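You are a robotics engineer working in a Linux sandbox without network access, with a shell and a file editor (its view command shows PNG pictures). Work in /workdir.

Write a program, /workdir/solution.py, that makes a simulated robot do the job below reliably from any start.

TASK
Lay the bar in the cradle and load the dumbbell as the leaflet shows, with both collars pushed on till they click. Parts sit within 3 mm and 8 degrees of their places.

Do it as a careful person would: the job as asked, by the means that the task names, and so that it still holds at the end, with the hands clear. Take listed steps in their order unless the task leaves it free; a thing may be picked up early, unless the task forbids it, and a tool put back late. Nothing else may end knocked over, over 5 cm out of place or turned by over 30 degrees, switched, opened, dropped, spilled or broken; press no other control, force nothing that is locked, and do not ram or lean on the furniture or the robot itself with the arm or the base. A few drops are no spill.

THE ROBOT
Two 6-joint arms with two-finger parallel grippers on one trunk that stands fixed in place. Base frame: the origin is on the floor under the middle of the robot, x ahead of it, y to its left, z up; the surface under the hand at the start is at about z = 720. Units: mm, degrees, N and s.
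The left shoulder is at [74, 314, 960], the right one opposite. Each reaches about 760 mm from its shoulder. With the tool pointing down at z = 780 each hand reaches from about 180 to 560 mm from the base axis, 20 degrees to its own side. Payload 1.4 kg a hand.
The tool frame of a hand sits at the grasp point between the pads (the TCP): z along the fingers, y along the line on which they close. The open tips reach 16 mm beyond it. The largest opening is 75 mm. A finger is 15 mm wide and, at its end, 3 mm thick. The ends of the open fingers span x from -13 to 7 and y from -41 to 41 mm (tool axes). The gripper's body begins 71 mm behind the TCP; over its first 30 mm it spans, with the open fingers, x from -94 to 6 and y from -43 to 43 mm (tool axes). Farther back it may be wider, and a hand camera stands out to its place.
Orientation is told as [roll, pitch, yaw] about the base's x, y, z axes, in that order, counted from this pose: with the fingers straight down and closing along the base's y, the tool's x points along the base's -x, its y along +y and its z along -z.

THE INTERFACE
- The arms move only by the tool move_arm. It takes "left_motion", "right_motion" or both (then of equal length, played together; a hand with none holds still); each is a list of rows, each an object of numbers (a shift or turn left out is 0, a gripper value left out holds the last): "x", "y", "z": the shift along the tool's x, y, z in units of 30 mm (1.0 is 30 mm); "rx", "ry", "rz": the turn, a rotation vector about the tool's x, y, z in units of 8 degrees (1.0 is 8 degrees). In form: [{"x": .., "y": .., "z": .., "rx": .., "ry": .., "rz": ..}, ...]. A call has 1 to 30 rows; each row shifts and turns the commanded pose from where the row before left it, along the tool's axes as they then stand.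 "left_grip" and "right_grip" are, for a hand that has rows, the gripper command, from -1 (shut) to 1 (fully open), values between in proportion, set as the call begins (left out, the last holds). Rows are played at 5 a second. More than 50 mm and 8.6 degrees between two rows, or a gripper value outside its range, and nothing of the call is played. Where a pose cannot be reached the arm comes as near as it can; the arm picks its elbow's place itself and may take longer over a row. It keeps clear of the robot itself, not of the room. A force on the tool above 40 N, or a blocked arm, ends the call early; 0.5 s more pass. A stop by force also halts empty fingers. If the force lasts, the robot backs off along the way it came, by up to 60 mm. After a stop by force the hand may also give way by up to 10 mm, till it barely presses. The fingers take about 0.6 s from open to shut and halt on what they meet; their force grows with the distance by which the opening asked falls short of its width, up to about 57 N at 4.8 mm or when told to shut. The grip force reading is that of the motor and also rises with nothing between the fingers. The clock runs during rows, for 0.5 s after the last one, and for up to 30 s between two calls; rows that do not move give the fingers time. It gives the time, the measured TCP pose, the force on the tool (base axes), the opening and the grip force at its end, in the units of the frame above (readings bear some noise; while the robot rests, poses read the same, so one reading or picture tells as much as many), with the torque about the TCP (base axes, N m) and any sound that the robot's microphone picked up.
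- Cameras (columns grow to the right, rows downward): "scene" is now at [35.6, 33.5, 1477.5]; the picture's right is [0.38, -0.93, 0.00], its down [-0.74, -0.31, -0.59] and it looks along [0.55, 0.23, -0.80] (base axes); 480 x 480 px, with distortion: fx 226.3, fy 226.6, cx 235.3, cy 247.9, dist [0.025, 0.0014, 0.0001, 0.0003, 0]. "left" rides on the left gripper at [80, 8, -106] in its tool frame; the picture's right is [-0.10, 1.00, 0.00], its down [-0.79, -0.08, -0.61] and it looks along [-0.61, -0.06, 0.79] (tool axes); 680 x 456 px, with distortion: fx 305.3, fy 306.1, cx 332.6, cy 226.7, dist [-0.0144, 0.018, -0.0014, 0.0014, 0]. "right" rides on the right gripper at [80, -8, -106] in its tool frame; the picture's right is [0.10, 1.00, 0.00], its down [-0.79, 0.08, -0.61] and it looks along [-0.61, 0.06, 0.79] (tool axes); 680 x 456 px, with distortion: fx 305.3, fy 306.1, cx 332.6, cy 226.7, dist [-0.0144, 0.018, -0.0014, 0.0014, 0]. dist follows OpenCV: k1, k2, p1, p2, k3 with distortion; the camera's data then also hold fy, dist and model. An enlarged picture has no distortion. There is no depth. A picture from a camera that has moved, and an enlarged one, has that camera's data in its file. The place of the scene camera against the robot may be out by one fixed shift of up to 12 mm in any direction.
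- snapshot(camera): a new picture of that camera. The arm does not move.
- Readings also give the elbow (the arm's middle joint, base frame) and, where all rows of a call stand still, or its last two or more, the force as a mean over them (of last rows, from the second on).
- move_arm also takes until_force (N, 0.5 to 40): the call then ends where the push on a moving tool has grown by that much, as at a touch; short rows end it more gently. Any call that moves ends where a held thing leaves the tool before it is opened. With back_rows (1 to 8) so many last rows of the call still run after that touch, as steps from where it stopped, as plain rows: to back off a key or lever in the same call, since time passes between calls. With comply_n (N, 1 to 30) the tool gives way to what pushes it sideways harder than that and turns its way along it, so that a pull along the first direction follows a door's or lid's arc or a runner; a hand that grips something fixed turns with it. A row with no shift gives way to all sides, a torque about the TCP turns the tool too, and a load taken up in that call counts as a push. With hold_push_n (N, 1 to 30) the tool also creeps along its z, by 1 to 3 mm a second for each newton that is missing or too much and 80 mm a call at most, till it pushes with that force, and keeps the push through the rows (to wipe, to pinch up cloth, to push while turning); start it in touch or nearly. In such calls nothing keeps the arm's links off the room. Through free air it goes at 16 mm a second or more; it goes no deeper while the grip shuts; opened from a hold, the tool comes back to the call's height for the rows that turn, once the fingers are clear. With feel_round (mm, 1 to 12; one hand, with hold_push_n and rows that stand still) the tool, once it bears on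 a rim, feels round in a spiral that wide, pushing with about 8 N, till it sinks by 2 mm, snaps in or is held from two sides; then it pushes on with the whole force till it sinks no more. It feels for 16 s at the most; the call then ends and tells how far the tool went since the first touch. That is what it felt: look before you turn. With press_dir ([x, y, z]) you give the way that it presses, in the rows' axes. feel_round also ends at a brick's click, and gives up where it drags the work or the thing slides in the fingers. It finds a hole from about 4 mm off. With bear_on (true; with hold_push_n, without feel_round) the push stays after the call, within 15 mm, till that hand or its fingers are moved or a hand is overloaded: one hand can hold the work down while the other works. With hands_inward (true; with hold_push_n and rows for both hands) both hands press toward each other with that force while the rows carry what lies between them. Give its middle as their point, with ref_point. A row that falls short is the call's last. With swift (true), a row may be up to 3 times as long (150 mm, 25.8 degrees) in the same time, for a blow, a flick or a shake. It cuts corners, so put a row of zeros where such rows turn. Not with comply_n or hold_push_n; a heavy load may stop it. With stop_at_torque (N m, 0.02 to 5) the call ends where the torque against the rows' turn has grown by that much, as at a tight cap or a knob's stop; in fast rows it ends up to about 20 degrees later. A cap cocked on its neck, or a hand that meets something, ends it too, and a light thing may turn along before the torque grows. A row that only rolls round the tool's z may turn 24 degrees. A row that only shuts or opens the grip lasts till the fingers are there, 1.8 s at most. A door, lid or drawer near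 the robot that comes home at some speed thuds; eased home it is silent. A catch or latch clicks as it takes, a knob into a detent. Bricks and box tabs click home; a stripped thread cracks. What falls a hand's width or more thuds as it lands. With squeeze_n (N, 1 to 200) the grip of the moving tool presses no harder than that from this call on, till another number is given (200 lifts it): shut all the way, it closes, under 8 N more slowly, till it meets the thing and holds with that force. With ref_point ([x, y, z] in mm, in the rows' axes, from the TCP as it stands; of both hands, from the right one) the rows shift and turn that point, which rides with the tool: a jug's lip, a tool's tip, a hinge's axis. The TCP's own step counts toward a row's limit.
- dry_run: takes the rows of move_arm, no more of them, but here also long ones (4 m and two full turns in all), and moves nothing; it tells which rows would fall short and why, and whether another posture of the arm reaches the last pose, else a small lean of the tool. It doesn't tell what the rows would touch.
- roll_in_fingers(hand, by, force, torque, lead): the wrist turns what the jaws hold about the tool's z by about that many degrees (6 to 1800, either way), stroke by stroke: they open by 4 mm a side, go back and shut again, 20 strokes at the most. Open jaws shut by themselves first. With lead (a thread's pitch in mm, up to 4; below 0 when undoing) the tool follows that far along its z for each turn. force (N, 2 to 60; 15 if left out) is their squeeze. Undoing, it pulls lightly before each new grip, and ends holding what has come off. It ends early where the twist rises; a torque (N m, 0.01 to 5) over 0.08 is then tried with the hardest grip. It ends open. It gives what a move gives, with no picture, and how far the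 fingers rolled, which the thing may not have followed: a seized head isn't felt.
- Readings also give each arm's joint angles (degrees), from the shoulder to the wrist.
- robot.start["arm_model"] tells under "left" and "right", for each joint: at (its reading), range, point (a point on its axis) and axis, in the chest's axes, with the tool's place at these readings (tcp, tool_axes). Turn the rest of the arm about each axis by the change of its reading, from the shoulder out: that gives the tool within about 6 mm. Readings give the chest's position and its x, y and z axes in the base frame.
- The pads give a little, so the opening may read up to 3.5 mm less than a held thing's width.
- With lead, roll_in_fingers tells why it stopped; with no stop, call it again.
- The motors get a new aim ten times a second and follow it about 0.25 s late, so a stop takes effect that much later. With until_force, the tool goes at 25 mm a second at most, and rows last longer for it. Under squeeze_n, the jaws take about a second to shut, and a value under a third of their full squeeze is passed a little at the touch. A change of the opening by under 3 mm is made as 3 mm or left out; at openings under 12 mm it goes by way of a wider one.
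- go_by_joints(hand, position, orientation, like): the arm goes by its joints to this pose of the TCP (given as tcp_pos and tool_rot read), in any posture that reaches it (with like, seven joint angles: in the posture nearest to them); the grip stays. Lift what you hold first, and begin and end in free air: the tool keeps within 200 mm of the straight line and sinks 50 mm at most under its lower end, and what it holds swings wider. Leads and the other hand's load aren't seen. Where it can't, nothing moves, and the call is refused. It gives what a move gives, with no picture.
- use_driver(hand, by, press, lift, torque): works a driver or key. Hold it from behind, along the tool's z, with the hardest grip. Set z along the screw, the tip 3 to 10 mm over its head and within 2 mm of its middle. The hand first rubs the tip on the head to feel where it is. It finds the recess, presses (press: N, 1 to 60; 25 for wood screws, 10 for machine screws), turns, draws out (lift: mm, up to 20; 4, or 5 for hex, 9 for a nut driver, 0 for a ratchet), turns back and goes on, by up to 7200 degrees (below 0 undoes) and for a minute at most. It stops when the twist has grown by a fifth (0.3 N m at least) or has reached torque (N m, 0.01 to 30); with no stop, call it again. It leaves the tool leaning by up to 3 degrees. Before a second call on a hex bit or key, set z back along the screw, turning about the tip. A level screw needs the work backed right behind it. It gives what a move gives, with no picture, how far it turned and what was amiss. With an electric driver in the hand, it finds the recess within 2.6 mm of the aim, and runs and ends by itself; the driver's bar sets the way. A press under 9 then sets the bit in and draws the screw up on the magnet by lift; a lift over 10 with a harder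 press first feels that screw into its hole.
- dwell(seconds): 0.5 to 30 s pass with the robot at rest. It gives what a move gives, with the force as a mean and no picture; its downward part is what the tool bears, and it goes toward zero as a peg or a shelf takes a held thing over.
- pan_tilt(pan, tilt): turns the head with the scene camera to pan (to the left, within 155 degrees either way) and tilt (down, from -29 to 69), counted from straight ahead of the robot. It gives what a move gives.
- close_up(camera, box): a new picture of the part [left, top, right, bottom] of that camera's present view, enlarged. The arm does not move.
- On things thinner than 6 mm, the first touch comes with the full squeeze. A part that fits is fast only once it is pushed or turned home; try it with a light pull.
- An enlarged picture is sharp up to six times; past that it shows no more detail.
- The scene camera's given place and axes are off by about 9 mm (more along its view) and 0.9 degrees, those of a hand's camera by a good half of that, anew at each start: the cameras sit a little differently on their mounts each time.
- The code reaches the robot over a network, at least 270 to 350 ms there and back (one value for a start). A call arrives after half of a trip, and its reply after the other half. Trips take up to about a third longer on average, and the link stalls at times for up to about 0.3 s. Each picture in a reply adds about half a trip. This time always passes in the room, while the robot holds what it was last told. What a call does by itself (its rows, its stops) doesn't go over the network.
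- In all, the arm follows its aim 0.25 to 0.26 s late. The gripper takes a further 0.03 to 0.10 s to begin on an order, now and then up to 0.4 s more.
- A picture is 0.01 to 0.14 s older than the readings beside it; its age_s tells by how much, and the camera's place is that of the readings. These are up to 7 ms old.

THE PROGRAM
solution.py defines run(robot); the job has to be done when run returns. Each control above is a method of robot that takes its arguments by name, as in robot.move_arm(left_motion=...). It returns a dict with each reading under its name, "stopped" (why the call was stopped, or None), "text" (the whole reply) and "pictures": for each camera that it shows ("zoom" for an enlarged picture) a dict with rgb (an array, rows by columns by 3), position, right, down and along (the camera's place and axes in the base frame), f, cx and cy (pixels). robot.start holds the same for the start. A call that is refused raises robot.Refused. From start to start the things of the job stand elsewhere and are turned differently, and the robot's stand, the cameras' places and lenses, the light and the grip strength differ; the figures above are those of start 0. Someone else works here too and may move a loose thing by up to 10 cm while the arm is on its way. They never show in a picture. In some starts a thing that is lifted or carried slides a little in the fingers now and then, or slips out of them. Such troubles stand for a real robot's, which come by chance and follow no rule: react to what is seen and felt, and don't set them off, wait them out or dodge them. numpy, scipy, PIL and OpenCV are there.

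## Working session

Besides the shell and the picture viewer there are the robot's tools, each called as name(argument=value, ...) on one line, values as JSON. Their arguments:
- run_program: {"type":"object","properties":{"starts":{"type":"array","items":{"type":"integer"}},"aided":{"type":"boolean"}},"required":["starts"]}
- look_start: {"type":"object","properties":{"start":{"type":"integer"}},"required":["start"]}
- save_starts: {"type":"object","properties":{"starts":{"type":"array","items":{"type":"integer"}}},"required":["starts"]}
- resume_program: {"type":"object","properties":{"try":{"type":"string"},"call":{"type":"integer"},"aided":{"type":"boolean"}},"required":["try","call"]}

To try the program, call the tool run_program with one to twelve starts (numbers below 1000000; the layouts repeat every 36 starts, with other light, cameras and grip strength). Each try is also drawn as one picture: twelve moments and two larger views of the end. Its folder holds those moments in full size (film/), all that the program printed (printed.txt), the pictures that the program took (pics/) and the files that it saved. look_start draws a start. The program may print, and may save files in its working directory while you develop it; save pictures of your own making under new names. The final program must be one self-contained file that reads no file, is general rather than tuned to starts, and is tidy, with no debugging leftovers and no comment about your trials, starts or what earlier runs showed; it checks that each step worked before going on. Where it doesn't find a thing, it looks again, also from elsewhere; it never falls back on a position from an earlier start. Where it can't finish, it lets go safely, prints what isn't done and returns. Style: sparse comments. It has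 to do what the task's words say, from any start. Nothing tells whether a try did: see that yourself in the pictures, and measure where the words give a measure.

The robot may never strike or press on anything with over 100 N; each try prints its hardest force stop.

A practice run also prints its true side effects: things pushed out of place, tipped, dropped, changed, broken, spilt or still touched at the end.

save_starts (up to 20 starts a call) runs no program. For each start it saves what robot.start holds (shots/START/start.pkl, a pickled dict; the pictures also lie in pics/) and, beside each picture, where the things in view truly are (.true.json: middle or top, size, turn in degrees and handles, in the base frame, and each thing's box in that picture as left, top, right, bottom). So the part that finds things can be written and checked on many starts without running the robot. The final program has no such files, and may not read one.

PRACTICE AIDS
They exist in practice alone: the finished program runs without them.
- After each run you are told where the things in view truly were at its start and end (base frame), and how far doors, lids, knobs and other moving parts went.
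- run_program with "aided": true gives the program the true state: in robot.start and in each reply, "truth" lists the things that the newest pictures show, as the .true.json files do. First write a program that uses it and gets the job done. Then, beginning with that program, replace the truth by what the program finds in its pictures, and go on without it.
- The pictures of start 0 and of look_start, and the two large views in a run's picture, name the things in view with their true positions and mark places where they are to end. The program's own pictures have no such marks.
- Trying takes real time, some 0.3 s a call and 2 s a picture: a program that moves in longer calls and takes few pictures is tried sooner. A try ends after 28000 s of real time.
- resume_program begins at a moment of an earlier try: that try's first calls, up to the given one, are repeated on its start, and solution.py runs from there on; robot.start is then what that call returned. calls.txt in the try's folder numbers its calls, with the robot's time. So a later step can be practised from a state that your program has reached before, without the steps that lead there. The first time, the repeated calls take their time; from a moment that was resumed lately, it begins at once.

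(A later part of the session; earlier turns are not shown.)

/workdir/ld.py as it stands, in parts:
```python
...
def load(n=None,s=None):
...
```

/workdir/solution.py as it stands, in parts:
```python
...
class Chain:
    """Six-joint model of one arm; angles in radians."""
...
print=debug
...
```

run_program(starts=[219,220,226,236,237,238,241,242], aided=true)

```text
start 219: the program ran to its end; ended at 925 s after 342 calls; force stops 0; side effects: none; picture: runs/048_start219/film.png
truly, at the start (base frame, mm): dumbbell bar middle [543.0, 5.0, 741.0], turned 173.0 degrees; blue weight plate middle [466.0, 318.0, 778.0], turned 16.0 degrees; yellow weight plate middle [472.0, -97.0, 767.0], turned -154.0 degrees; blue weight plate middle [482.0, 260.0, 778.0], turned 16.0 degrees; yellow weight plate middle [499.0, -151.0, 767.0], turned -154.0 degrees; red collar middle [452.0, 376.0, 752.0], turned 16.0 degrees; red collar middle [520.0, -207.0, 752.0], turned 26.0 degrees; bar rest middle [400.0, 140.0, 737.0], turned -90.0 degrees; orange wound rope middle [501.0, -300.0, 736.0], turned -92.0 degrees; plate rest middle [496.0, -152.0, 732.0], turned -64.0 degrees; white rope tray middle [424.0, -445.0, 745.0], turned -90.0 degrees; plate rest middle [470.0, 319.0, 735.0], turned -74.0 degrees; white rope tray middle [620.0, -445.0, 745.0], turned -90.0 degrees
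truly, at the end (base frame, mm):

start 220: the program ran to its end; ended at 585 s after 229 calls; force stops 0; side effects: none; picture: runs/048_start220/film.png
truly, at the start (base frame, mm): dumbbell bar middle [534.0, 206.0, 741.0], turned 103.0 degrees; blue weight plate middle [460.0, 435.0, 778.0], turned 8.0 degrees; yellow weight plate middle [520.0, 7.0, 767.0], turned -168.0 degrees; blue weight plate middle [468.0, 376.0, 778.0], turned 8.0 degrees; yellow weight plate middle [532.0, -51.0, 767.0], turned -168.0 degrees; red collar middle [453.0, 495.0, 752.0], turned 8.0 degrees; red collar middle [539.0, -111.0, 752.0], turned 12.0 degrees; bar rest middle [449.0, 190.0, 737.0], turned -90.0 degrees; plate rest middle [464.0, 436.0, 735.0], turned -82.0 degrees; plate rest middle [529.0, -52.0, 732.0], turned -78.0 degrees; orange wound rope middle [552.0, -250.0, 736.0], turned -92.0 degrees; white rope tray middle [475.0, -395.0, 745.0], turned -90.0 degrees
truly, at the end (base frame, mm): dumbbell bar middle [619.0, 191.0, 788.0], turned 90.0 degrees; blue weight plate middle [619.0, 264.0, 787.0], turned 0.0 degrees; yellow weight plate middle [619.0, 277.0, 787.0], turned 0.0 degrees; blue weight plate middle [619.0, 118.0, 787.0], turned 0.0 degrees; yellow weight plate middle [572.0, 11.0, 739.0], turned -84.0 degrees; red collar middle [453.0, 495.0, 752.0], turned 8.0 degrees; red collar middle [539.0, -111.0, 752.0], turned 12.0 degrees; blue wound rope middle [435.0, -606.0, 736.0], turned -2.0 degrees; plate rest middle [464.0, 436.0, 735.0], turned -82.0 degrees; white rope tray middle [475.0, -395.0, 745.0], turned -90.0 degrees

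start 226: the program ran to its end; ended at 1056 s after 409 calls; force stops 0; side effects: none; picture: runs/048_start226/film.png
truly, at the start (base frame, mm): dumbbell bar middle [427.0, 93.0, 741.0], turned -87.0 degrees; blue weight plate middle [371.0, 308.0, 778.0], turned 2.0 degrees; yellow weight plate middle [507.0, -115.0, 767.0], turned 152.0 degrees; blue weight plate middle [373.0, 248.0, 778.0], turned 2.0 degrees; yellow weight plate middle [478.0, -168.0, 767.0], turned 152.0 degrees; red collar middle [371.0, 368.0, 752.0], turned 2.0 degrees; red collar middle [445.0, -218.0, 752.0], turned -28.0 degrees; plate rest middle [475.0, -166.0, 732.0], turned -118.0 degrees; plate rest middle [375.0, 308.0, 735.0], turned -88.0 degrees; orange wound rope middle [451.0, -400.0, 736.0], turned -92.0 degrees; bar rest middle [350.0, 40.0, 737.0], turned -90.0 degrees; white rope tray middle [374.0, -545.0, 745.0], turned -90.0 degrees
truly, at the end (base frame, mm): dumbbell bar middle [519.0, 40.0, 788.0], turned -90.0 degrees; blue weight plate middle [519.0, 113.0, 787.0], turned 0.0 degrees; yellow weight plate middle [519.0, 125.0, 787.0], turned -180.0 degrees; blue weight plate middle [520.0, -33.0, 787.0], turned 0.0 degrees; yellow weight plate middle [520.0, -46.0, 787.0], turned 0.0 degrees; red collar middle [519.0, 142.0, 788.0], turned 0.0 degrees; red collar middle [520.0, -63.0, 788.0], turned -180.0 degrees; white rope tray middle [374.0, -545.0, 745.0], turned -90.0 degrees; blue wound rope middle [335.0, -756.0, 736.0], turned -2.0 degrees; orange wound rope middle [451.0, -400.0, 736.0], turned -92.0 degrees; plate rest middle [375.0, 308.0, 735.0], turned -88.0 degrees

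start 236: the program ran to its end; ended at 843 s after 320 calls; force stops 0; side effects: none; picture: runs/048_start236/film.png
truly, at the start (base frame, mm): dumbbell bar middle [415.0, 231.0, 741.0], turned -97.0 degrees; blue weight plate middle [302.0, 457.0, 778.0], turned 10.0 degrees; yellow weight plate middle [349.0, 2.0, 767.0], turned -144.0 degrees; blue weight plate middle [312.0, 398.0, 778.0], turned 10.0 degrees; yellow weight plate middle [384.0, -47.0, 767.0], turned -144.0 degrees; red collar middle [294.0, 517.0, 752.0], turned 10.0 degrees; red collar middle [415.0, -99.0, 752.0], turned 36.0 degrees; plate rest middle [382.0, -49.0, 732.0], turned -54.0 degrees; bar rest middle [300.0, 190.0, 737.0], turned -90.0 degrees; orange wound rope middle [401.0, -250.0, 736.0], turned -92.0 degrees; white rope tray middle [324.0, -395.0, 745.0], turned -90.0 degrees; plate rest middle [306.0, 458.0, 735.0], turned -80.0 degrees; white rope tray middle [520.0, -395.0, 745.0], turned -90.0 degrees
truly, at the end (base frame, mm): dumbbell bar middle [469.0, 189.0, 788.0], turned 90.0 degrees; blue weight plate middle [469.0, 263.0, 787.0], turned 0.0 degrees; yellow weight plate middle [469.0, 275.0, 787.0], turned 0.0 degrees; blue weight plate middle [470.0, 116.0, 787.0], turned 0.0 degrees; yellow weight plate middle [470.0, 104.0, 787.0], turned 0.0 degrees; red collar middle [469.0, 292.0, 788.0], turned 0.0 degrees; red collar middle [470.0, 87.0, 788.0], turned 0.0 degrees; blue wound rope middle [285.0, -606.0, 736.0], turned -2.0 degrees; plate rest middle [306.0, 458.0, 735.0], turned -81.0 degrees; white rope tray middle [324.0, -395.0, 745.0], turned -90.0 degrees; green wound rope middle [282.0, -797.0, 736.0], turned 177.0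 degrees

start 237: the program ran to its end; ended at 1025 s after 395 calls; force stops 0; side effects: none; picture: runs/048_start237/film.png
truly, at the start (base frame, mm): dumbbell bar middle [445.0, -33.0, 741.0], turned -175.0 degrees; blue weight plate middle [504.0, 304.0, 778.0], turned -10.0 degrees; yellow weight plate middle [534.0, -114.0, 767.0], turned -169.0 degrees; blue weight plate middle [494.0, 244.0, 778.0], turned -10.0 degrees; yellow weight plate middle [546.0, -173.0, 767.0], turned -169.0 degrees; red collar middle [516.0, 362.0, 752.0], turned -10.0 degrees; red collar middle [552.0, -233.0, 752.0], turned 11.0 degrees; orange wound rope middle [501.0, -350.0, 736.0], turned -92.0 degrees; plate rest middle [542.0, -174.0, 732.0], turned -79.0 degrees; plate rest middle [508.0, 303.0, 735.0], turned -100.0 degrees; white rope tray middle [424.0, -495.0, 745.0], turned -90.0 degrees; bar rest middle [400.0, 90.0, 737.0], turned -90.0 degrees
truly, at the end (base frame, mm): dumbbell bar middle [569.0, 90.0, 788.0], turned 90.0 degrees; blue weight plate middle [570.0, 163.0, 787.0], turned 0.0 degrees; yellow weight plate middle [570.0, 175.0, 787.0], turned 180.0 degrees; blue weight plate middle [569.0, 17.0, 787.0], turned -1.0 degrees; yellow weight plate middle [569.0, 4.0, 787.0], turned -1.0 degrees; red collar middle [570.0, 192.0, 788.0], turned 0.0 degrees; red collar middle [612.0, -12.0, 741.0], turned 127.0 degrees; white rope tray middle [424.0, -495.0, 745.0], turned -90.0 degrees; blue wound rope middle [385.0, -706.0, 736.0], turned -2.0 degrees

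start 238: the program ran to its end; ended at 905 s after 354 calls; force stops 0; side effects: none; picture: runs/048_start238/film.png
truly, at the start (base frame, mm): dumbbell bar middle [444.0, 228.0, 741.0], turned 62.0 degrees; blue weight plate middle [381.0, 434.0, 778.0], turned -4.0 degrees; yellow weight plate middle [345.0, 7.0, 767.0], turned -152.0 degrees; blue weight plate middle [377.0, 374.0, 778.0], turned -4.0 degrees; yellow weight plate middle [374.0, -46.0, 767.0], turned -152.0 degrees; red collar middle [387.0, 494.0, 752.0], turned -4.0 degrees; red collar middle [397.0, -101.0, 752.0], turned 28.0 degrees; plate rest middle [371.0, -47.0, 732.0], turned -62.0 degrees; plate rest middle [385.0, 434.0, 735.0], turned -94.0 degrees; orange wound rope middle [452.0, -250.0, 736.0], turned -92.0 degrees; bar rest middle [349.0, 190.0, 737.0], turned -90.0 degrees; white rope tray middle [375.0, -395.0, 745.0], turned -90.0 degrees
truly, at the end (base frame, mm): dumbbell bar middle [519.0, 191.0, 788.0], turned 90.0 degrees; blue weight plate middle [519.0, 264.0, 787.0], turned 0.0 degrees; yellow weight plate middle [519.0, 276.0, 787.0], turned 0.0 degrees; blue weight plate middle [519.0, 118.0, 787.0], turned 0.0 degrees; yellow weight plate middle [519.0, 105.0, 787.0], turned 180.0 degrees; red collar middle [519.0, 293.0, 788.0], turned 0.0 degrees; red collar middle [519.0, 88.0, 788.0], turned 0.0 degrees; blue wound rope middle [335.0, -606.0, 736.0], turned -2.0 degrees; plate rest middle [384.0, 434.0, 735.0], turned -94.0 degrees; white rope tray middle [375.0, -395.0, 745.0], turned -90.0 degrees; green wound rope middle [333.0, -797.0, 736.0], turned 177.0 degrees

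start 241: the program ran to its end; ended at 876 s after 353 calls; force stops 0; side effects: none; picture: runs/048_start241/film.png
truly, at the start (base frame, mm): dumbbell bar middle [278.0, 299.0, 741.0], turned 88.0 degrees; blue weight plate middle [422.0, 446.0, 778.0], turned -20.0 degrees; yellow weight plate middle [402.0, 12.0, 767.0], turned 178.0 degrees; blue weight plate middle [401.0, 390.0, 778.0], turned -20.0 degrees; yellow weight plate middle [400.0, -48.0, 767.0], turned 178.0 degrees; red collar middle [444.0, 502.0, 752.0], turned -20.0 degrees; red collar middle [392.0, -108.0, 752.0], turned -2.0 degrees; white rope tray middle [374.0, -345.0, 745.0], turned -90.0 degrees; blue wound rope middle [335.0, -556.0, 736.0], turned -2.0 degrees; plate rest middle [426.0, 445.0, 735.0], turned -110.0 degrees; orange wound rope middle [451.0, -200.0, 736.0], turned -92.0 degrees; bar rest middle [350.0, 240.0, 737.0], turned -90.0 degrees; white rope tray middle [570.0, -345.0, 745.0], turned -90.0 degrees; green wound rope middle [332.0, -747.0, 736.0], turned 177.0 degrees
truly, at the end (base frame, mm): dumbbell bar middle [519.0, 240.0, 788.0], turned -90.0 degrees; blue weight plate middle [519.0, 314.0, 787.0], turned 0.0 degrees; yellow weight plate middle [519.0, 326.0, 787.0], turned 0.0 degrees; blue weight plate middle [519.0, 167.0, 787.0], turned 0.0 degrees; yellow weight plate middle [519.0, 155.0, 787.0], turned 0.0 degrees; red collar middle [519.0, 343.0, 788.0], turned 0.0 degrees; red collar middle [519.0, 138.0, 788.0], turned 0.0 degrees; blue wound rope middle [335.0, -556.0, 736.0], turned -2.0 degrees; green wound rope middle [332.0, -747.0, 736.0], turned 177.0 degrees; plate rest middle [425.0, 445.0, 735.0],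 turned -110.0 degrees; white rope tray middle [374.0, -345.0, 745.0], turned -90.0 degrees; bar rest middle [350.0, 240.0, 737.0], turned -90.0 degrees

start 242: the program ran to its end; ended at 1216 s after 445 calls; force stops 0; side effects: none; picture: runs/048_start242/film.png
truly, at the start (base frame, mm): dumbbell bar middle [467.0, 340.0, 741.0], turned -8.0 degrees; blue weight plate middle [452.0, 493.0, 778.0], turned 27.0 degrees; yellow weight plate middle [509.0, 64.0, 767.0], turned -156.0 degrees; blue weight plate middle [479.0, 439.0, 778.0], turned 27.0 degrees; yellow weight plate middle [534.0, 10.0, 767.0], turned -156.0 degrees; red collar middle [427.0, 547.0, 752.0], turned 27.0 degrees; red collar middle [553.0, -48.0, 752.0], turned 24.0 degrees; bar rest middle [399.0, 240.0, 737.0], turned -90.0 degrees; orange wound rope middle [502.0, -200.0, 736.0], turned -92.0 degrees; plate rest middle [531.0, 8.0, 732.0], turned -66.0 degrees; plate rest middle [456.0, 495.0, 735.0], turned -63.0 degrees; white rope tray middle [425.0, -345.0, 745.0], turned -90.0 degrees
truly, at the end (base frame, mm): dumbbell bar middle [570.0, 240.0, 788.0], turned -90.0 degrees; blue weight plate middle [569.0, 313.0, 787.0], turned 0.0 degrees; yellow weight plate middle [569.0, 326.0, 787.0], turned 0.0 degrees; blue weight plate middle [570.0, 167.0, 787.0], turned 0.0 degrees; yellow weight plate middle [570.0, 155.0, 787.0], turned 0.0 degrees; red collar middle [604.0, 332.0, 731.0], turned 6.0 degrees; red collar middle [570.0, 138.0, 788.0], turned 0.0 degrees; blue wound rope middle [385.0, -556.0, 736.0], turned -2.0 degrees; green wound rope middle [383.0, -747.0, 736.0], turned 177.0 degrees; plate rest middle [456.0, 495.0, 735.0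], turned -63.0 degrees; white rope tray middle [425.0, -345.0, 745.0], turned -90.0 degrees
```

```bash
cd /workdir && for d in runs/048_*; do echo $d; grep -E "DROP|TROUBLE|spot|located|finished" $d/out.txt | grep -v "test drop" | cut -c1-90 | awk '!s[substr($0,index($0," "))]++' | head -14; done
```

```text
runs/048_start219
55 DROP blue plate [  -0.  -133.9   44.6]
62 spot blue plate True [  -3.7 -136.2  -19.2] [ 0.01  1.   -0.  ] False
164 TROUBLE 'the left arm stopped in row 10 (left hand): the held thing left the tool; the
171 spot yellow plate True [ -51.2 -211.5  -49.6] [0.33 0.17 0.93] False
195 TROUBLE 'the left arm stopped in row 8 (left hand): the held thing left the tool; the 
202 spot yellow plate True [ -58.6 -232.4  -48.5] [ 0.92 -0.08  0.38] False
204 spot yellow plate True [ -50.5 -229.   -46.3] [0.41 0.21 0.89] False
206 TROUBLE 'the yellow plate cannot be gripped as it lies')
277 TROUBLE 'the right arm stopped in row 11 (right hand): the held thing left the tool; t
284 spot yellow plate True [ -67.9 -323.7  -24.1] [-0.26  0.5   0.82] False
295 DROP yellow plate [   6.  -195.7   16.5]
302 spot yellow plate True [   0.9 -243.7  -62.8] [-0.01 -0.    1.  ] False
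316 TROUBLE 'the fingers missed the yellow plate')
319 TROUBLE 'the left arm falls short of its goal')
runs/048_start220
54 DROP blue plate [  -0.2 -134.2   44.7]
61 spot blue plate True [  -1.3 -130.2  -19.2] [-0.02  1.   -0.  ] False
166 DROP yellow plate [ -74.2 -226.    24.2]
173 spot yellow plate True [ -48.1 -180.6  -48. ] [0.37 0.09 0.92] False
187 TROUBLE 'the yellow plate cannot be gripped as it lies')
224 The job cannot be finished: the yellow plate cannot be gripped as it lies.
runs/048_start226
105 DROP blue plate [ -2.2 131.6  48.4]
112 spot blue plate True [ -2.2 192.4 -61.6] [-0.03 -0.    1.  ] False
196 DROP yellow plate [-104.7   81.9   77.9]
203 spot yellow plate True [-104.4   25.1  -61.3] [ 0.02 -0.04  1.  ] False
312 DROP collar [ -17.1 -178.9   34.9]
319 spot collar False [  -0.7 -137.8   34.4] [ 0.  1. -0.] False
368 located collar [ 174.8 -426.3  -35.4] [0.84 0.55 0.  ] True
runs/048_start236
51 DROP blue plate [   1.3 -132.4   45. ]
58 spot blue plate False [  -7.5 -131.2   -9.3] [0.01 1.   0.  ] True
85 located blue plate [  -6.2 -134.2   -9.1] [0.03 1.   0.  ] True
156 DROP yellow plate [ -29.1 -149.3   49.8]
163 spot yellow plate True [ -19.5 -128.4  -29.8] [-0.6  -0.78  0.18] False
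177 TROUBLE 'the fingers missed the yellow plate')
271 DROP collar [-18.2 179.7  39.2]
278 spot collar True [103.1 182.8 -35.1] [-0.05  1.   -0.01] True
runs/048_start237
54 DROP blue plate [   1.8 -134.    47.5]
61 spot blue plate True [ -24.9 -129.1   -9.9] [ 0.07  1.   -0.01] True
65 spot blue plate True [   7.2 -136.7  -21.7] [ 0.    1.   -0.01] False
165 DROP yellow plate [ -16.5 -245.1   23.8]
172 spot yellow plate True [ -17.2 -210.1  -42.9] [-0.98  0.18 -0.12] False
176 TROUBLE 'the yellow plate cannot be gripped as it lies')
288 DROP collar [  -2.1 -154.7   39.1]
295 spot collar True [  41.  -101.   -44.7] [-0.29  0.21  0.93] False
299 TROUBLE 'the collar cannot be gripped as it lies')
306 spot collar False [  42.5 -100.3  -45.5] [-0.25  0.31  0.92] False
306 TROUBLE 'the collar is not where it was')
312 located collar [-115.4 -425.3  -35.6] [-1.   -0.08  0.  ] True
314 spot collar False [-116.6 -425.   -35.6] [-1.   -0.08  0.  ] False
323 located collar [ -87.8 -447.1  -54.7] [-0.   -0.01  1.  ] False
runs/048_start238
82 DROP blue plate [-33.1 168.6  57.1]
89 spot blue plate True [-34. 171. -18.] [-0.02 -1.   -0.  ] False
165 DROP yellow plate [   1.9 -131.6   33.9]
172 spot yellow plate True [  -2.1 -233.1  -62.8] [-0.01  0.    1.  ] False
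244 DROP collar [ -48.4 -217.4    1. ]
251 spot collar True [ -29.1 -293.9  -55.7] [-0.43  0.75  0.5 ] False
253 spot collar True [ -29.1 -295.2  -56.9] [-0.01 -0.    1.  ] False
255 TROUBLE 'the collar cannot be gripped as it lies')
runs/048_start241
82 DROP blue plate [-29.3 158.4  57. ]
89 spot blue plate False [ 47.4   2.3 -35.5] [0.05 0.15 0.99] False
93 located blue plate [ 38.8 -34.4  -9.2] [0.98 0.19 0.  ] True
95 spot blue plate True [ 72.4 -19.1 -57.9] [0.12 0.02 0.99] False
97 TROUBLE 'the blue plate cannot be gripped as it lies')
221 DROP yellow plate [   2.9 -131.    35.3]
228 spot yellow plate True [   4.5 -131.9  -31.1] [-0.03  1.    0.01] False
271 DROP collar [-61.8 244.7  10.1]
278 spot collar True [-48.1 299.9 -35.4] [ 0.34  0.94 -0.01] True
runs/048_start242
65 DROP blue plate [   0.4 -133.4   46.6]
72 spot blue plate True [  27.7 -186.9  -54.1] [0.11 0.05 0.99] False
204 DROP yellow plate [ -31.1 -220.8   28.4]
211 spot yellow plate True [ -23.9 -252.3  -26.1] [-0.91  0.33  0.26] False
215 spot yellow plate True [ -20.2 -253.4  -24. ] [-0.21  0.5   0.84] False
217 TROUBLE 'the yellow plate cannot be gripped as it lies')
225 TROUBLE 'the right arm cannot reach [572. -26. 778.]')
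239 TROUBLE 'the left arm stopped in row 11 (left hand): the held thing left the tool; the
246 spot yellow plate True [ -27.1 -255.6  -22.7] [-0.21  0.5   0.84] False
371 DROP collar [-14.8 146.   39.4]
378 spot collar False [ 20.6  93.2 -40. ] [-0.64 -0.77  0.09] False
382 located collar [ -25.2 -454.9  -40. ] [-0.04 -0.76  0.65] False
385 spot collar False [ -25.2 -454.9  -40. ] [-0.04 -0.76  0.65] False
385 TROUBLE 'the collar is not where it was')
```

```bash
cd /workdir && awk '$1>=302' runs/048_start219/out.txt | cut -c1-170 | head -14; python3 show.py 048 219 303 330 fF | cut -c1-170; python3 - <<'E'
from ld import *
log,_=load(48,219); c=[e for e in log if e[0]!='note']
for n in (310,312,314,316,317,318,319,321): print(n,c[n][0],c[n][2].get('left_joint angles'),[l for l in c[n][2].get('text','').split('\n') if 'reach' in l or 'short' in l][:1])
import solution as S; print(np.degrees(S.Chain(log[0][2],'left').range).T)
E
```

```text
302 spot yellow plate True [   0.9 -243.7  -62.8] [-0.01 -0.    1.  ] False
302 plan left -1 303
316 yellow plate opening 0.0 [14.2 -0.1  5.1]
316 TROUBLE 'the fingers missed the yellow plate')
318 plan left -1 297
319 TROUBLE 'the left arm falls short of its goal')
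321 plan right -1 270
323 TROUBLE 'the left arm falls short of its goal')
324 plan right -1 270
325 TROUBLE 'the left arm falls short of its goal')
326 plan right -1 270
327 TROUBLE 'the left arm falls short of its goal')
328 The job cannot be finished: the left arm falls short of its goal.
329 TROUBLE 'the left arm falls short of its goal')
304 r 30 to [ 170. -541. 1001.] err [-0.1 -0.2  0.3] [-0.  -0.2  0.2 -0.2  0.   0. ] F [ 3. -2.  0.] 75.0
306 l 37 to [530. -56. 797.] err [-0.4  5.2 -9. ] [-0.4  0.9 -0.   0.3 -0.3 -0. ] F [-1.  0.  3.] 74.8
308 l 3 to [525. -90. 774.] err [ 2.7  1.1 -0.9] [-0.3  0.4 -0.5 -0.  -0.4 -0.1] F [-9.  7.  2.] 74.8
310 l 5 to [533. -99. 759.] err [0.9 0.9 0.2] [-0.1 -0.3  0.7 -0.8 -0.1 -0.1] F [-10.  10.   2.] 40.7
311 l 7 to [ 545. -114.  735.] err [ 6.4 -3.  12.3] [-0.2 -1.1  0.3 -1.1 -0.2 -0. ] F [-10.  10.   4.] 40.7
313 l 9 to [ 545. -114.  735.] err [ 6.3 -3.5 11.9] [-0.2 -1.   0.1 -1.  -0.2  0.1] F [-7.  7.  4.] 40.7
314 l 9 to [ 545. -114.  735.] err [ 6.5 -3.9 11.6] [-0.2 -0.1 -1.8  0.4 -0.2  0.1] F [-10.  10.   6.] 40.7
315 l 9 to [ 545. -114.  735.] err [ 4.6 -2.9 11.4] [-0.2 -0.7 -0.6  0.  -0.3 -0.1] F [-10.  10.   6.] 40.7
318 l 7 to [535. -99. 781.] err [ -8.2  10.7 -17.3] [ -0.5  -3.5  13.  -12.2  -0.9   0.3] F [ 8. -8. -3.] 14.0
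319 l 3 to [514. -76. 798.] err [-2.5  8.1 -7. ] [ -0.7  -3.7  11.4 -12.3  -0.9   0.2] F [ 3. -4. -2.] 75.0
321 l 7 to [494. -47. 821.] err [-14.1  17.  -27.6] [-0.9 -0.9 10.  -9.9 -1.2  0.4] F [ 6. -5. -2.] 75.0
323 l 35 to [ 170.  540. 1001.] err [-12.9  17.8 -66.9] [ -5.9   5.4   9.1 -11.9  -4.3  -5.8] F [ 2.  2. -2.] 75.0
325 l 4 to [ 170.  540. 1000.] err [-12.9  13.2 -69.9] [ -5.6   5.8   9.6 -11.6  -4.2  -5.6] F [-0. -0. -3.] 75.0
327 l 4 to [ 170.  540. 1000.] err [-13.7  13.4 -69.4] [ -5.6   5.6   9.7 -11.7  -4.   -5.6] F [-0.  0. -3.] 75.0
329 l 4 to [ 170.  540. 1000.] err [-13.3  12.5 -70.2] [ -5.6   5.6   9.9 -11.8  -4.2  -5.7] F [-1.  0. -4.] 75.0
310 move_arm [40.0, 67.7, 0.0, 55.2, 16.8, 83.8, -6.6] []
312 snapshot None []
314 move_arm [40.4, 77.9, 0.0, 37.6, 23.1, 84.0, -5.8] []
316 move_arm [40.6, 77.4, 0.0, 38.4, 22.7, 84.0, -6.2] []
317 move_arm [40.5, 77.2, 0.0, 38.4, 22.5, 83.9, -6.1] ['left hand out of reach, approached as far as the arm can: row 1 (row 1: the arm is stretched; short by 0.0 mm and 5.0 degrees)']
318 move_arm [39.4, 61.3, 0.0, 69.3, 4.9, 82.7, -6.2] []
319 move_arm [38.8, 52.7, 0.0, 79.3, 3.8, 82.7, -6.5] []
321 move_arm [37.1, 43.1, 0.0, 97.8, -5.8, 81.0, -6.7] []
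[[-148.   -88.    18.5  -88.     2.  -118. ]
 [ 173.   118.   175.    88.   178.   118. ]]
```

```bash
cd /workdir && wc -l src/*.py && cat src/d_arm.py
```

```text
  161 src/a_base.py
  133 src/b_shapes.py
  253 src/c_view.py
  223 src/d_arm.py
   70 src/dev.py
  323 src/e_world.py
   23 src/exp_arm.py
  198 src/f_plan.py
  554 src/g_job.py
    9 src/h_run.py
 1947 total


# ---------------------------------------------------------------- arms

STIFFNESS = np.array([80.0, 80, 80, 10, 8, 10]) * 1000
FRICTION = np.radians([0.38, 0.35, 0.35, 0.55, 0.6, 0.55])
FRICTION_PER_TORQUE = np.radians([0.09, 0.09, 0.08, 0.4, 0.4, 0.4]) / 1000
DRIFT = spread(1.6, 0.4)
OPEN = 75.0


class Trouble(Exception):
    """A step did not work."""


class Arm:
    """One arm: its readings, its calibration and a controller for its soft, sticky joints."""

    def __init__(self, robot, side, filt):
        self.robot, self.side, self.filter = robot, side, filt
        self.sign = 1 if side == "left" else -1
        self.chain = Chain(robot.start, side)
        self.command, self.command_known = self.chain.tool, False
        self.camera_told = inv(self.chain.tool) @ View(side, robot.start["pictures"][side]).told
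        self.held, self.bears, self.push = None, 0.0, np.zeros(3)
        self.way = np.zeros(6)
        self.lead = np.c_[np.zeros(6), FRICTION, np.ones(6)]
        self.lead_cov = np.tile(np.diag(np.square([0.005, 0.0025, 0.25])), (6, 1, 1))
        self.clicks, self.set_down = 0, None
        self.read(robot.start)
        centre = adjoint(pose([350, 100 * self.sign, 850]))
        self.base = filt.add(np.eye(4), centre @ spread(14, 0.4) @ centre.T)
        self.offsets = filt.add(np.zeros(6), np.diag(np.radians([0.8, 1.2, 1.2, 2.5, 2.5, 2.5]) ** 2))
        self.flex = filt.add(np.zeros(6), np.diag(np.radians([0.05, 0.1, 0.1, 0.5, 0.6, 0.6]) ** 2))
        self.drift = filt.add(np.eye(4), DRIFT)
        self.mount = filt.add(np.eye(4), spread([3, 3, 6], 0.3))
        self.seen_at = self.chain.tool
        middle = pose([380, 150 * self.sign, 830], DOWN)
        H = (adjoint(inv(middle)) @ self.rates(self.chain.ik(middle)))[:3]
        prior = H @ filt.cov @ H.T
        filt.update(H, prior, np.zeros(3), np.linalg.inv(np.linalg.inv(prior) + np.eye(3) / 8 ** 2))

    def read(self, reply):
        """Joint angles from both the rounded joint readings and the rounded tool pose."""
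        q = np.radians(reply[self.side + "_joint angles"])[[0, 1, 3, 4, 5, 6]]
        T = self.chain.fk(q)
        turn = Rotation.from_euler("xyz", reply[self.side + "_tool_rot"], degrees=True).as_matrix() @ DOWN
        miss = np.r_[reply[self.side + "_tcp_pos"] - T[:3, 3], rotvec(turn @ T[:3, :3].T)]
        J = self.chain.jacobian(q)
        self.q = q + J.T @ np.linalg.solve(J @ J.T + np.diag(np.repeat([160, 1.1], 3) ** 2), miss)
        self.opening = round(max(reply[self.side + "_opening"], 0.0), 1)

    def torques(self, q):
        """Joint torques (N mm) from the arm's own weight, and from its load and its push."""
        tool, points, axes = self.chain.frames(q)
        own = np.zeros(6)
        for at, weight, joints in ((points[1:3].mean(0), 14, 2), (points[2:4].mean(0), 10, 3),
                                   (points[3:5].mean(0), 4.5, 4), (apply(tool, [-44, 0, -108]), 11, 6)):
            own[:joints] -= weight * np.cross(axes, at - points)[:joints, 2]
        at = apply(tool, self.held.block.value[:3, 3]) if self.held else tool[:3, 3]
        return own, np.cross(axes, at - points) @ (-self.bears * EZ - self.push)

    def true_joints(self, q):
        return q + self.offsets.value + self.flex.value * sum(self.torques(q)) / 1000

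    def pose_at(self, q):
        return self.base.value @ self.chain.fk(self.true_joints(q)) @ self.drift.value

    @property
    def T(self):
        return self.pose_at(self.q)

    @property
    def camera(self):
        return self.T @ self.camera_told @ self.mount.value

    def rates(self, q=None):
        """The hand's twist in the base frame for a change of the filter's state."""
        q = self.q if q is None else q
        _, points, axes = self.chain.frames(self.true_joints(q))
        screws = adjoint(self.base.value) @ np.c_[np.cross(points, axes), axes].T
        return self.filter.rows((self.base, adjoint(self.base.value)), (self.offsets, screws),
                                (self.flex, screws * sum(self.torques(q)) / 1000),
                                (self.drift, adjoint(self.pose_at(q))))

    def sync(self, view):
        """Let the local error age with the way gone since the last picture."""
        told = view.told @ inv(self.camera_told)
        mm, degrees = gap(told, self.seen_at)
        keep = np.exp(-(25 + mm + 3 * degrees) / 300)
        self.filter.reset(self.drift, blend(np.eye(4), self.drift.value, keep),
                          self.filter.rows((self.drift, keep * np.eye(6))), (1 - keep ** 2) * DRIFT)
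        self.seen_at = told

    def solver(self):
        """A quick inverse of pose_at, good enough for planning."""
        before, after, shift = inv(self.base.value), inv(self.drift.value), self.true_joints(self.q) - self.q

        def solve(T):
            q = self.chain.ik(before @ T @ after)
            return None if q is None else q - shift
        return solve

    def joints_for(self, T):
        true = self.chain.ik(inv(self.base.value) @ T @ inv(self.drift.value))
        if true is None:
            raise Trouble(f"the {self.side} arm cannot reach {T[:3, 3].round()}")
        q = true
        for _ in range(2):
            q = q + true - self.true_joints(q)
        return q

    def play(self, commands, opening=None, **options):
        """Send commanded poses, one a row. Gives the reason of an early stop, if any."""
        poses = [self.command]
        for T in commands:
            mm, degrees = gap(poses[-1], T)
            n = int(max(mm / 48, degrees / 8.2)) + 1
            poses += [blend(poses[-1], T, (k + 1) / n) for k in range(n)]
        if opening is not None:
            options[self.side + "_grip"] = float(np.clip(2 * opening / OPEN - 1, -1, 1))
        for first in range(0, len(poses) - 1, 30):
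            part = poses[first:first + 31]
            steps = [inv(A) @ B for A, B in zip(part, part[1:])]
            rows = [dict(zip(("x", "y", "z", "rx", "ry", "rz"),
                             np.r_[D[:3, 3] / 30, np.degrees(rotvec(D[:3, :3])) / 8].tolist())) for D in steps]
            reply = self.robot.move_arm(**{self.side + "_motion": rows}, **options)
            self.read(reply)
            self.clicks += any(word in str(reply.get("heard")) for word in ("snap", "click"))
            self.command = part[-1]
            if reply["stopped"]:
                self.command, self.command_known = self.chain.fk(self.q), False
                self.way[:] = 0
                return reply["stopped"]
        return None

    def aim(self, q, way):
        """The joint command that brings the arm to q, going the given way, against its load and its friction."""
        own, load = self.torques(q)
        sag, friction, give = self.lead.T
        aim = q + sag + way * (friction + FRICTION_PER_TORQUE * abs(own + load)) - give * load / STIFFNESS
        return np.clip(aim, *(self.chain.range + np.radians([0.5, -0.5])).T)

    def learn(self, wanted, joints, travelled):
        """Correct the joints' sag, friction and give from where a move in free air has ended."""
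        terms = np.c_[np.ones(6), self.way, -self.torques(wanted)[1] / STIFFNESS]
        for j in joints:
            cov, h = self.lead_cov[j], terms[j]
            cov += np.diag(np.square([0.004, 0.0012, 0.1])) * min(1, 0.06 + travelled)
            gain = cov @ h / (h @ cov @ h + np.radians(0.2) ** 2)
            self.lead[j] += gain * np.clip(wanted[j] - self.q[j], -0.02, 0.02)
            cov -= np.outer(gain, h @ cov)

    def send(self, aims, opening=None):
        stopped = self.play(map(self.chain.fk, aims), opening)
        if stopped:
            raise Trouble(f"the {self.side} arm {stopped}")

    def follow(self, path, opening=None, free=True):
        """Move through joint angles, one set a row."""
        start, at, aims = self.q, self.q.copy(), []
        for q in path:
            moves = abs(q - at) > np.radians(0.1)
            self.way, at = np.where(moves, np.sign(q - at), self.way), np.where(moves, q, at)
            aims.append(self.aim(at, self.way))
        last = self.chain.ik(self.command)
        aims = np.array([aims[0] if last is None else last] * 2 + aims + aims[-1:] * 3)
        self.send(0.35 * aims[2:] + 0.45 * aims[1:-1] + 0.2 * aims[:-2], opening)
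        if free:
            if abs(at - self.q).max() > np.radians(8):
                raise Trouble(f"the {self.side} arm falls short of its goal")
            run = np.maximum((self.way * (at - np.vstack([start, *path])[-8:])).max(0), abs(at - self.q))
            self.learn(at, np.nonzero(run > np.radians(0.5))[0], abs(at - start).max())

    def line(self, T, step=20.0, start=None):
        """Joint angles along the straight way to a pose."""
        start = self.T if start is None else start
        mm, degrees = gap(start, T)
        n = int(max(mm / step, degrees / min(6, step / 2))) + 1
        return [self.joints_for(blend(start, T, (k + 1) / n)) for k in range(n)]

    def slide(self, T, step=20.0, **options):
        self.follow(self.line(T, step), **options)

    def tug(self, T, force):
        """Add a force at a pose for a moment only, so that what comes loose does not run on."""
        q = self.joints_for(T)
        self.push = force
        pulling = self.aim(q, self.way)
        self.push = np.zeros(3)
        self.send([pulling, pulling, self.aim(q, self.way)])

    def miss(self, T):
        """How far the held thing, or else the fingertips, are from where a tool pose would have them."""
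        at = self.held.block.value if self.held else pose(TIP / 2 * EZ)
        mm, degrees = gap(self.T @ at, T @ at)
        return np.hypot(mm, 0.4 * degrees)

    def settle(self, T, start, within, tries=3):
        """Run up to a pose from start till the hand stops close to it: in small steps the joints would stick."""
        for _ in range(tries):
            if self.miss(T) > within:
                self.follow(self.line(start, 6) + [self.joints_for(start)] * 2 + self.line(T, 4, start))

    def grip(self, opening, rows=4, **options):
        self.play([self.command] * rows, opening, **options)

    def holds(self):
        return self.opening > self.held.hold.width - 5

    def take_command(self):
        """Set the commanded pose where it is not known: no reading tells it at the start or after a stop."""
        if self.command_known:
            return
        turn = Rotation.from_matrix(self.command[:3, :3] @ DOWN).as_euler("xyz", degrees=True)
        with contextlib.suppress(self.robot.Refused):
            self.read(self.robot.go_by_joints(
                hand=self.side, position=self.command[:3, 3].tolist(), orientation=turn.tolist(),
                like=np.insert(np.degrees(self.q), 2, 0).tolist()))
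            self.command_known = True

    def shape(self, opening=None):
        return hand_shape(round(self.opening if opening is None else opening), 8 * self.sign)
```

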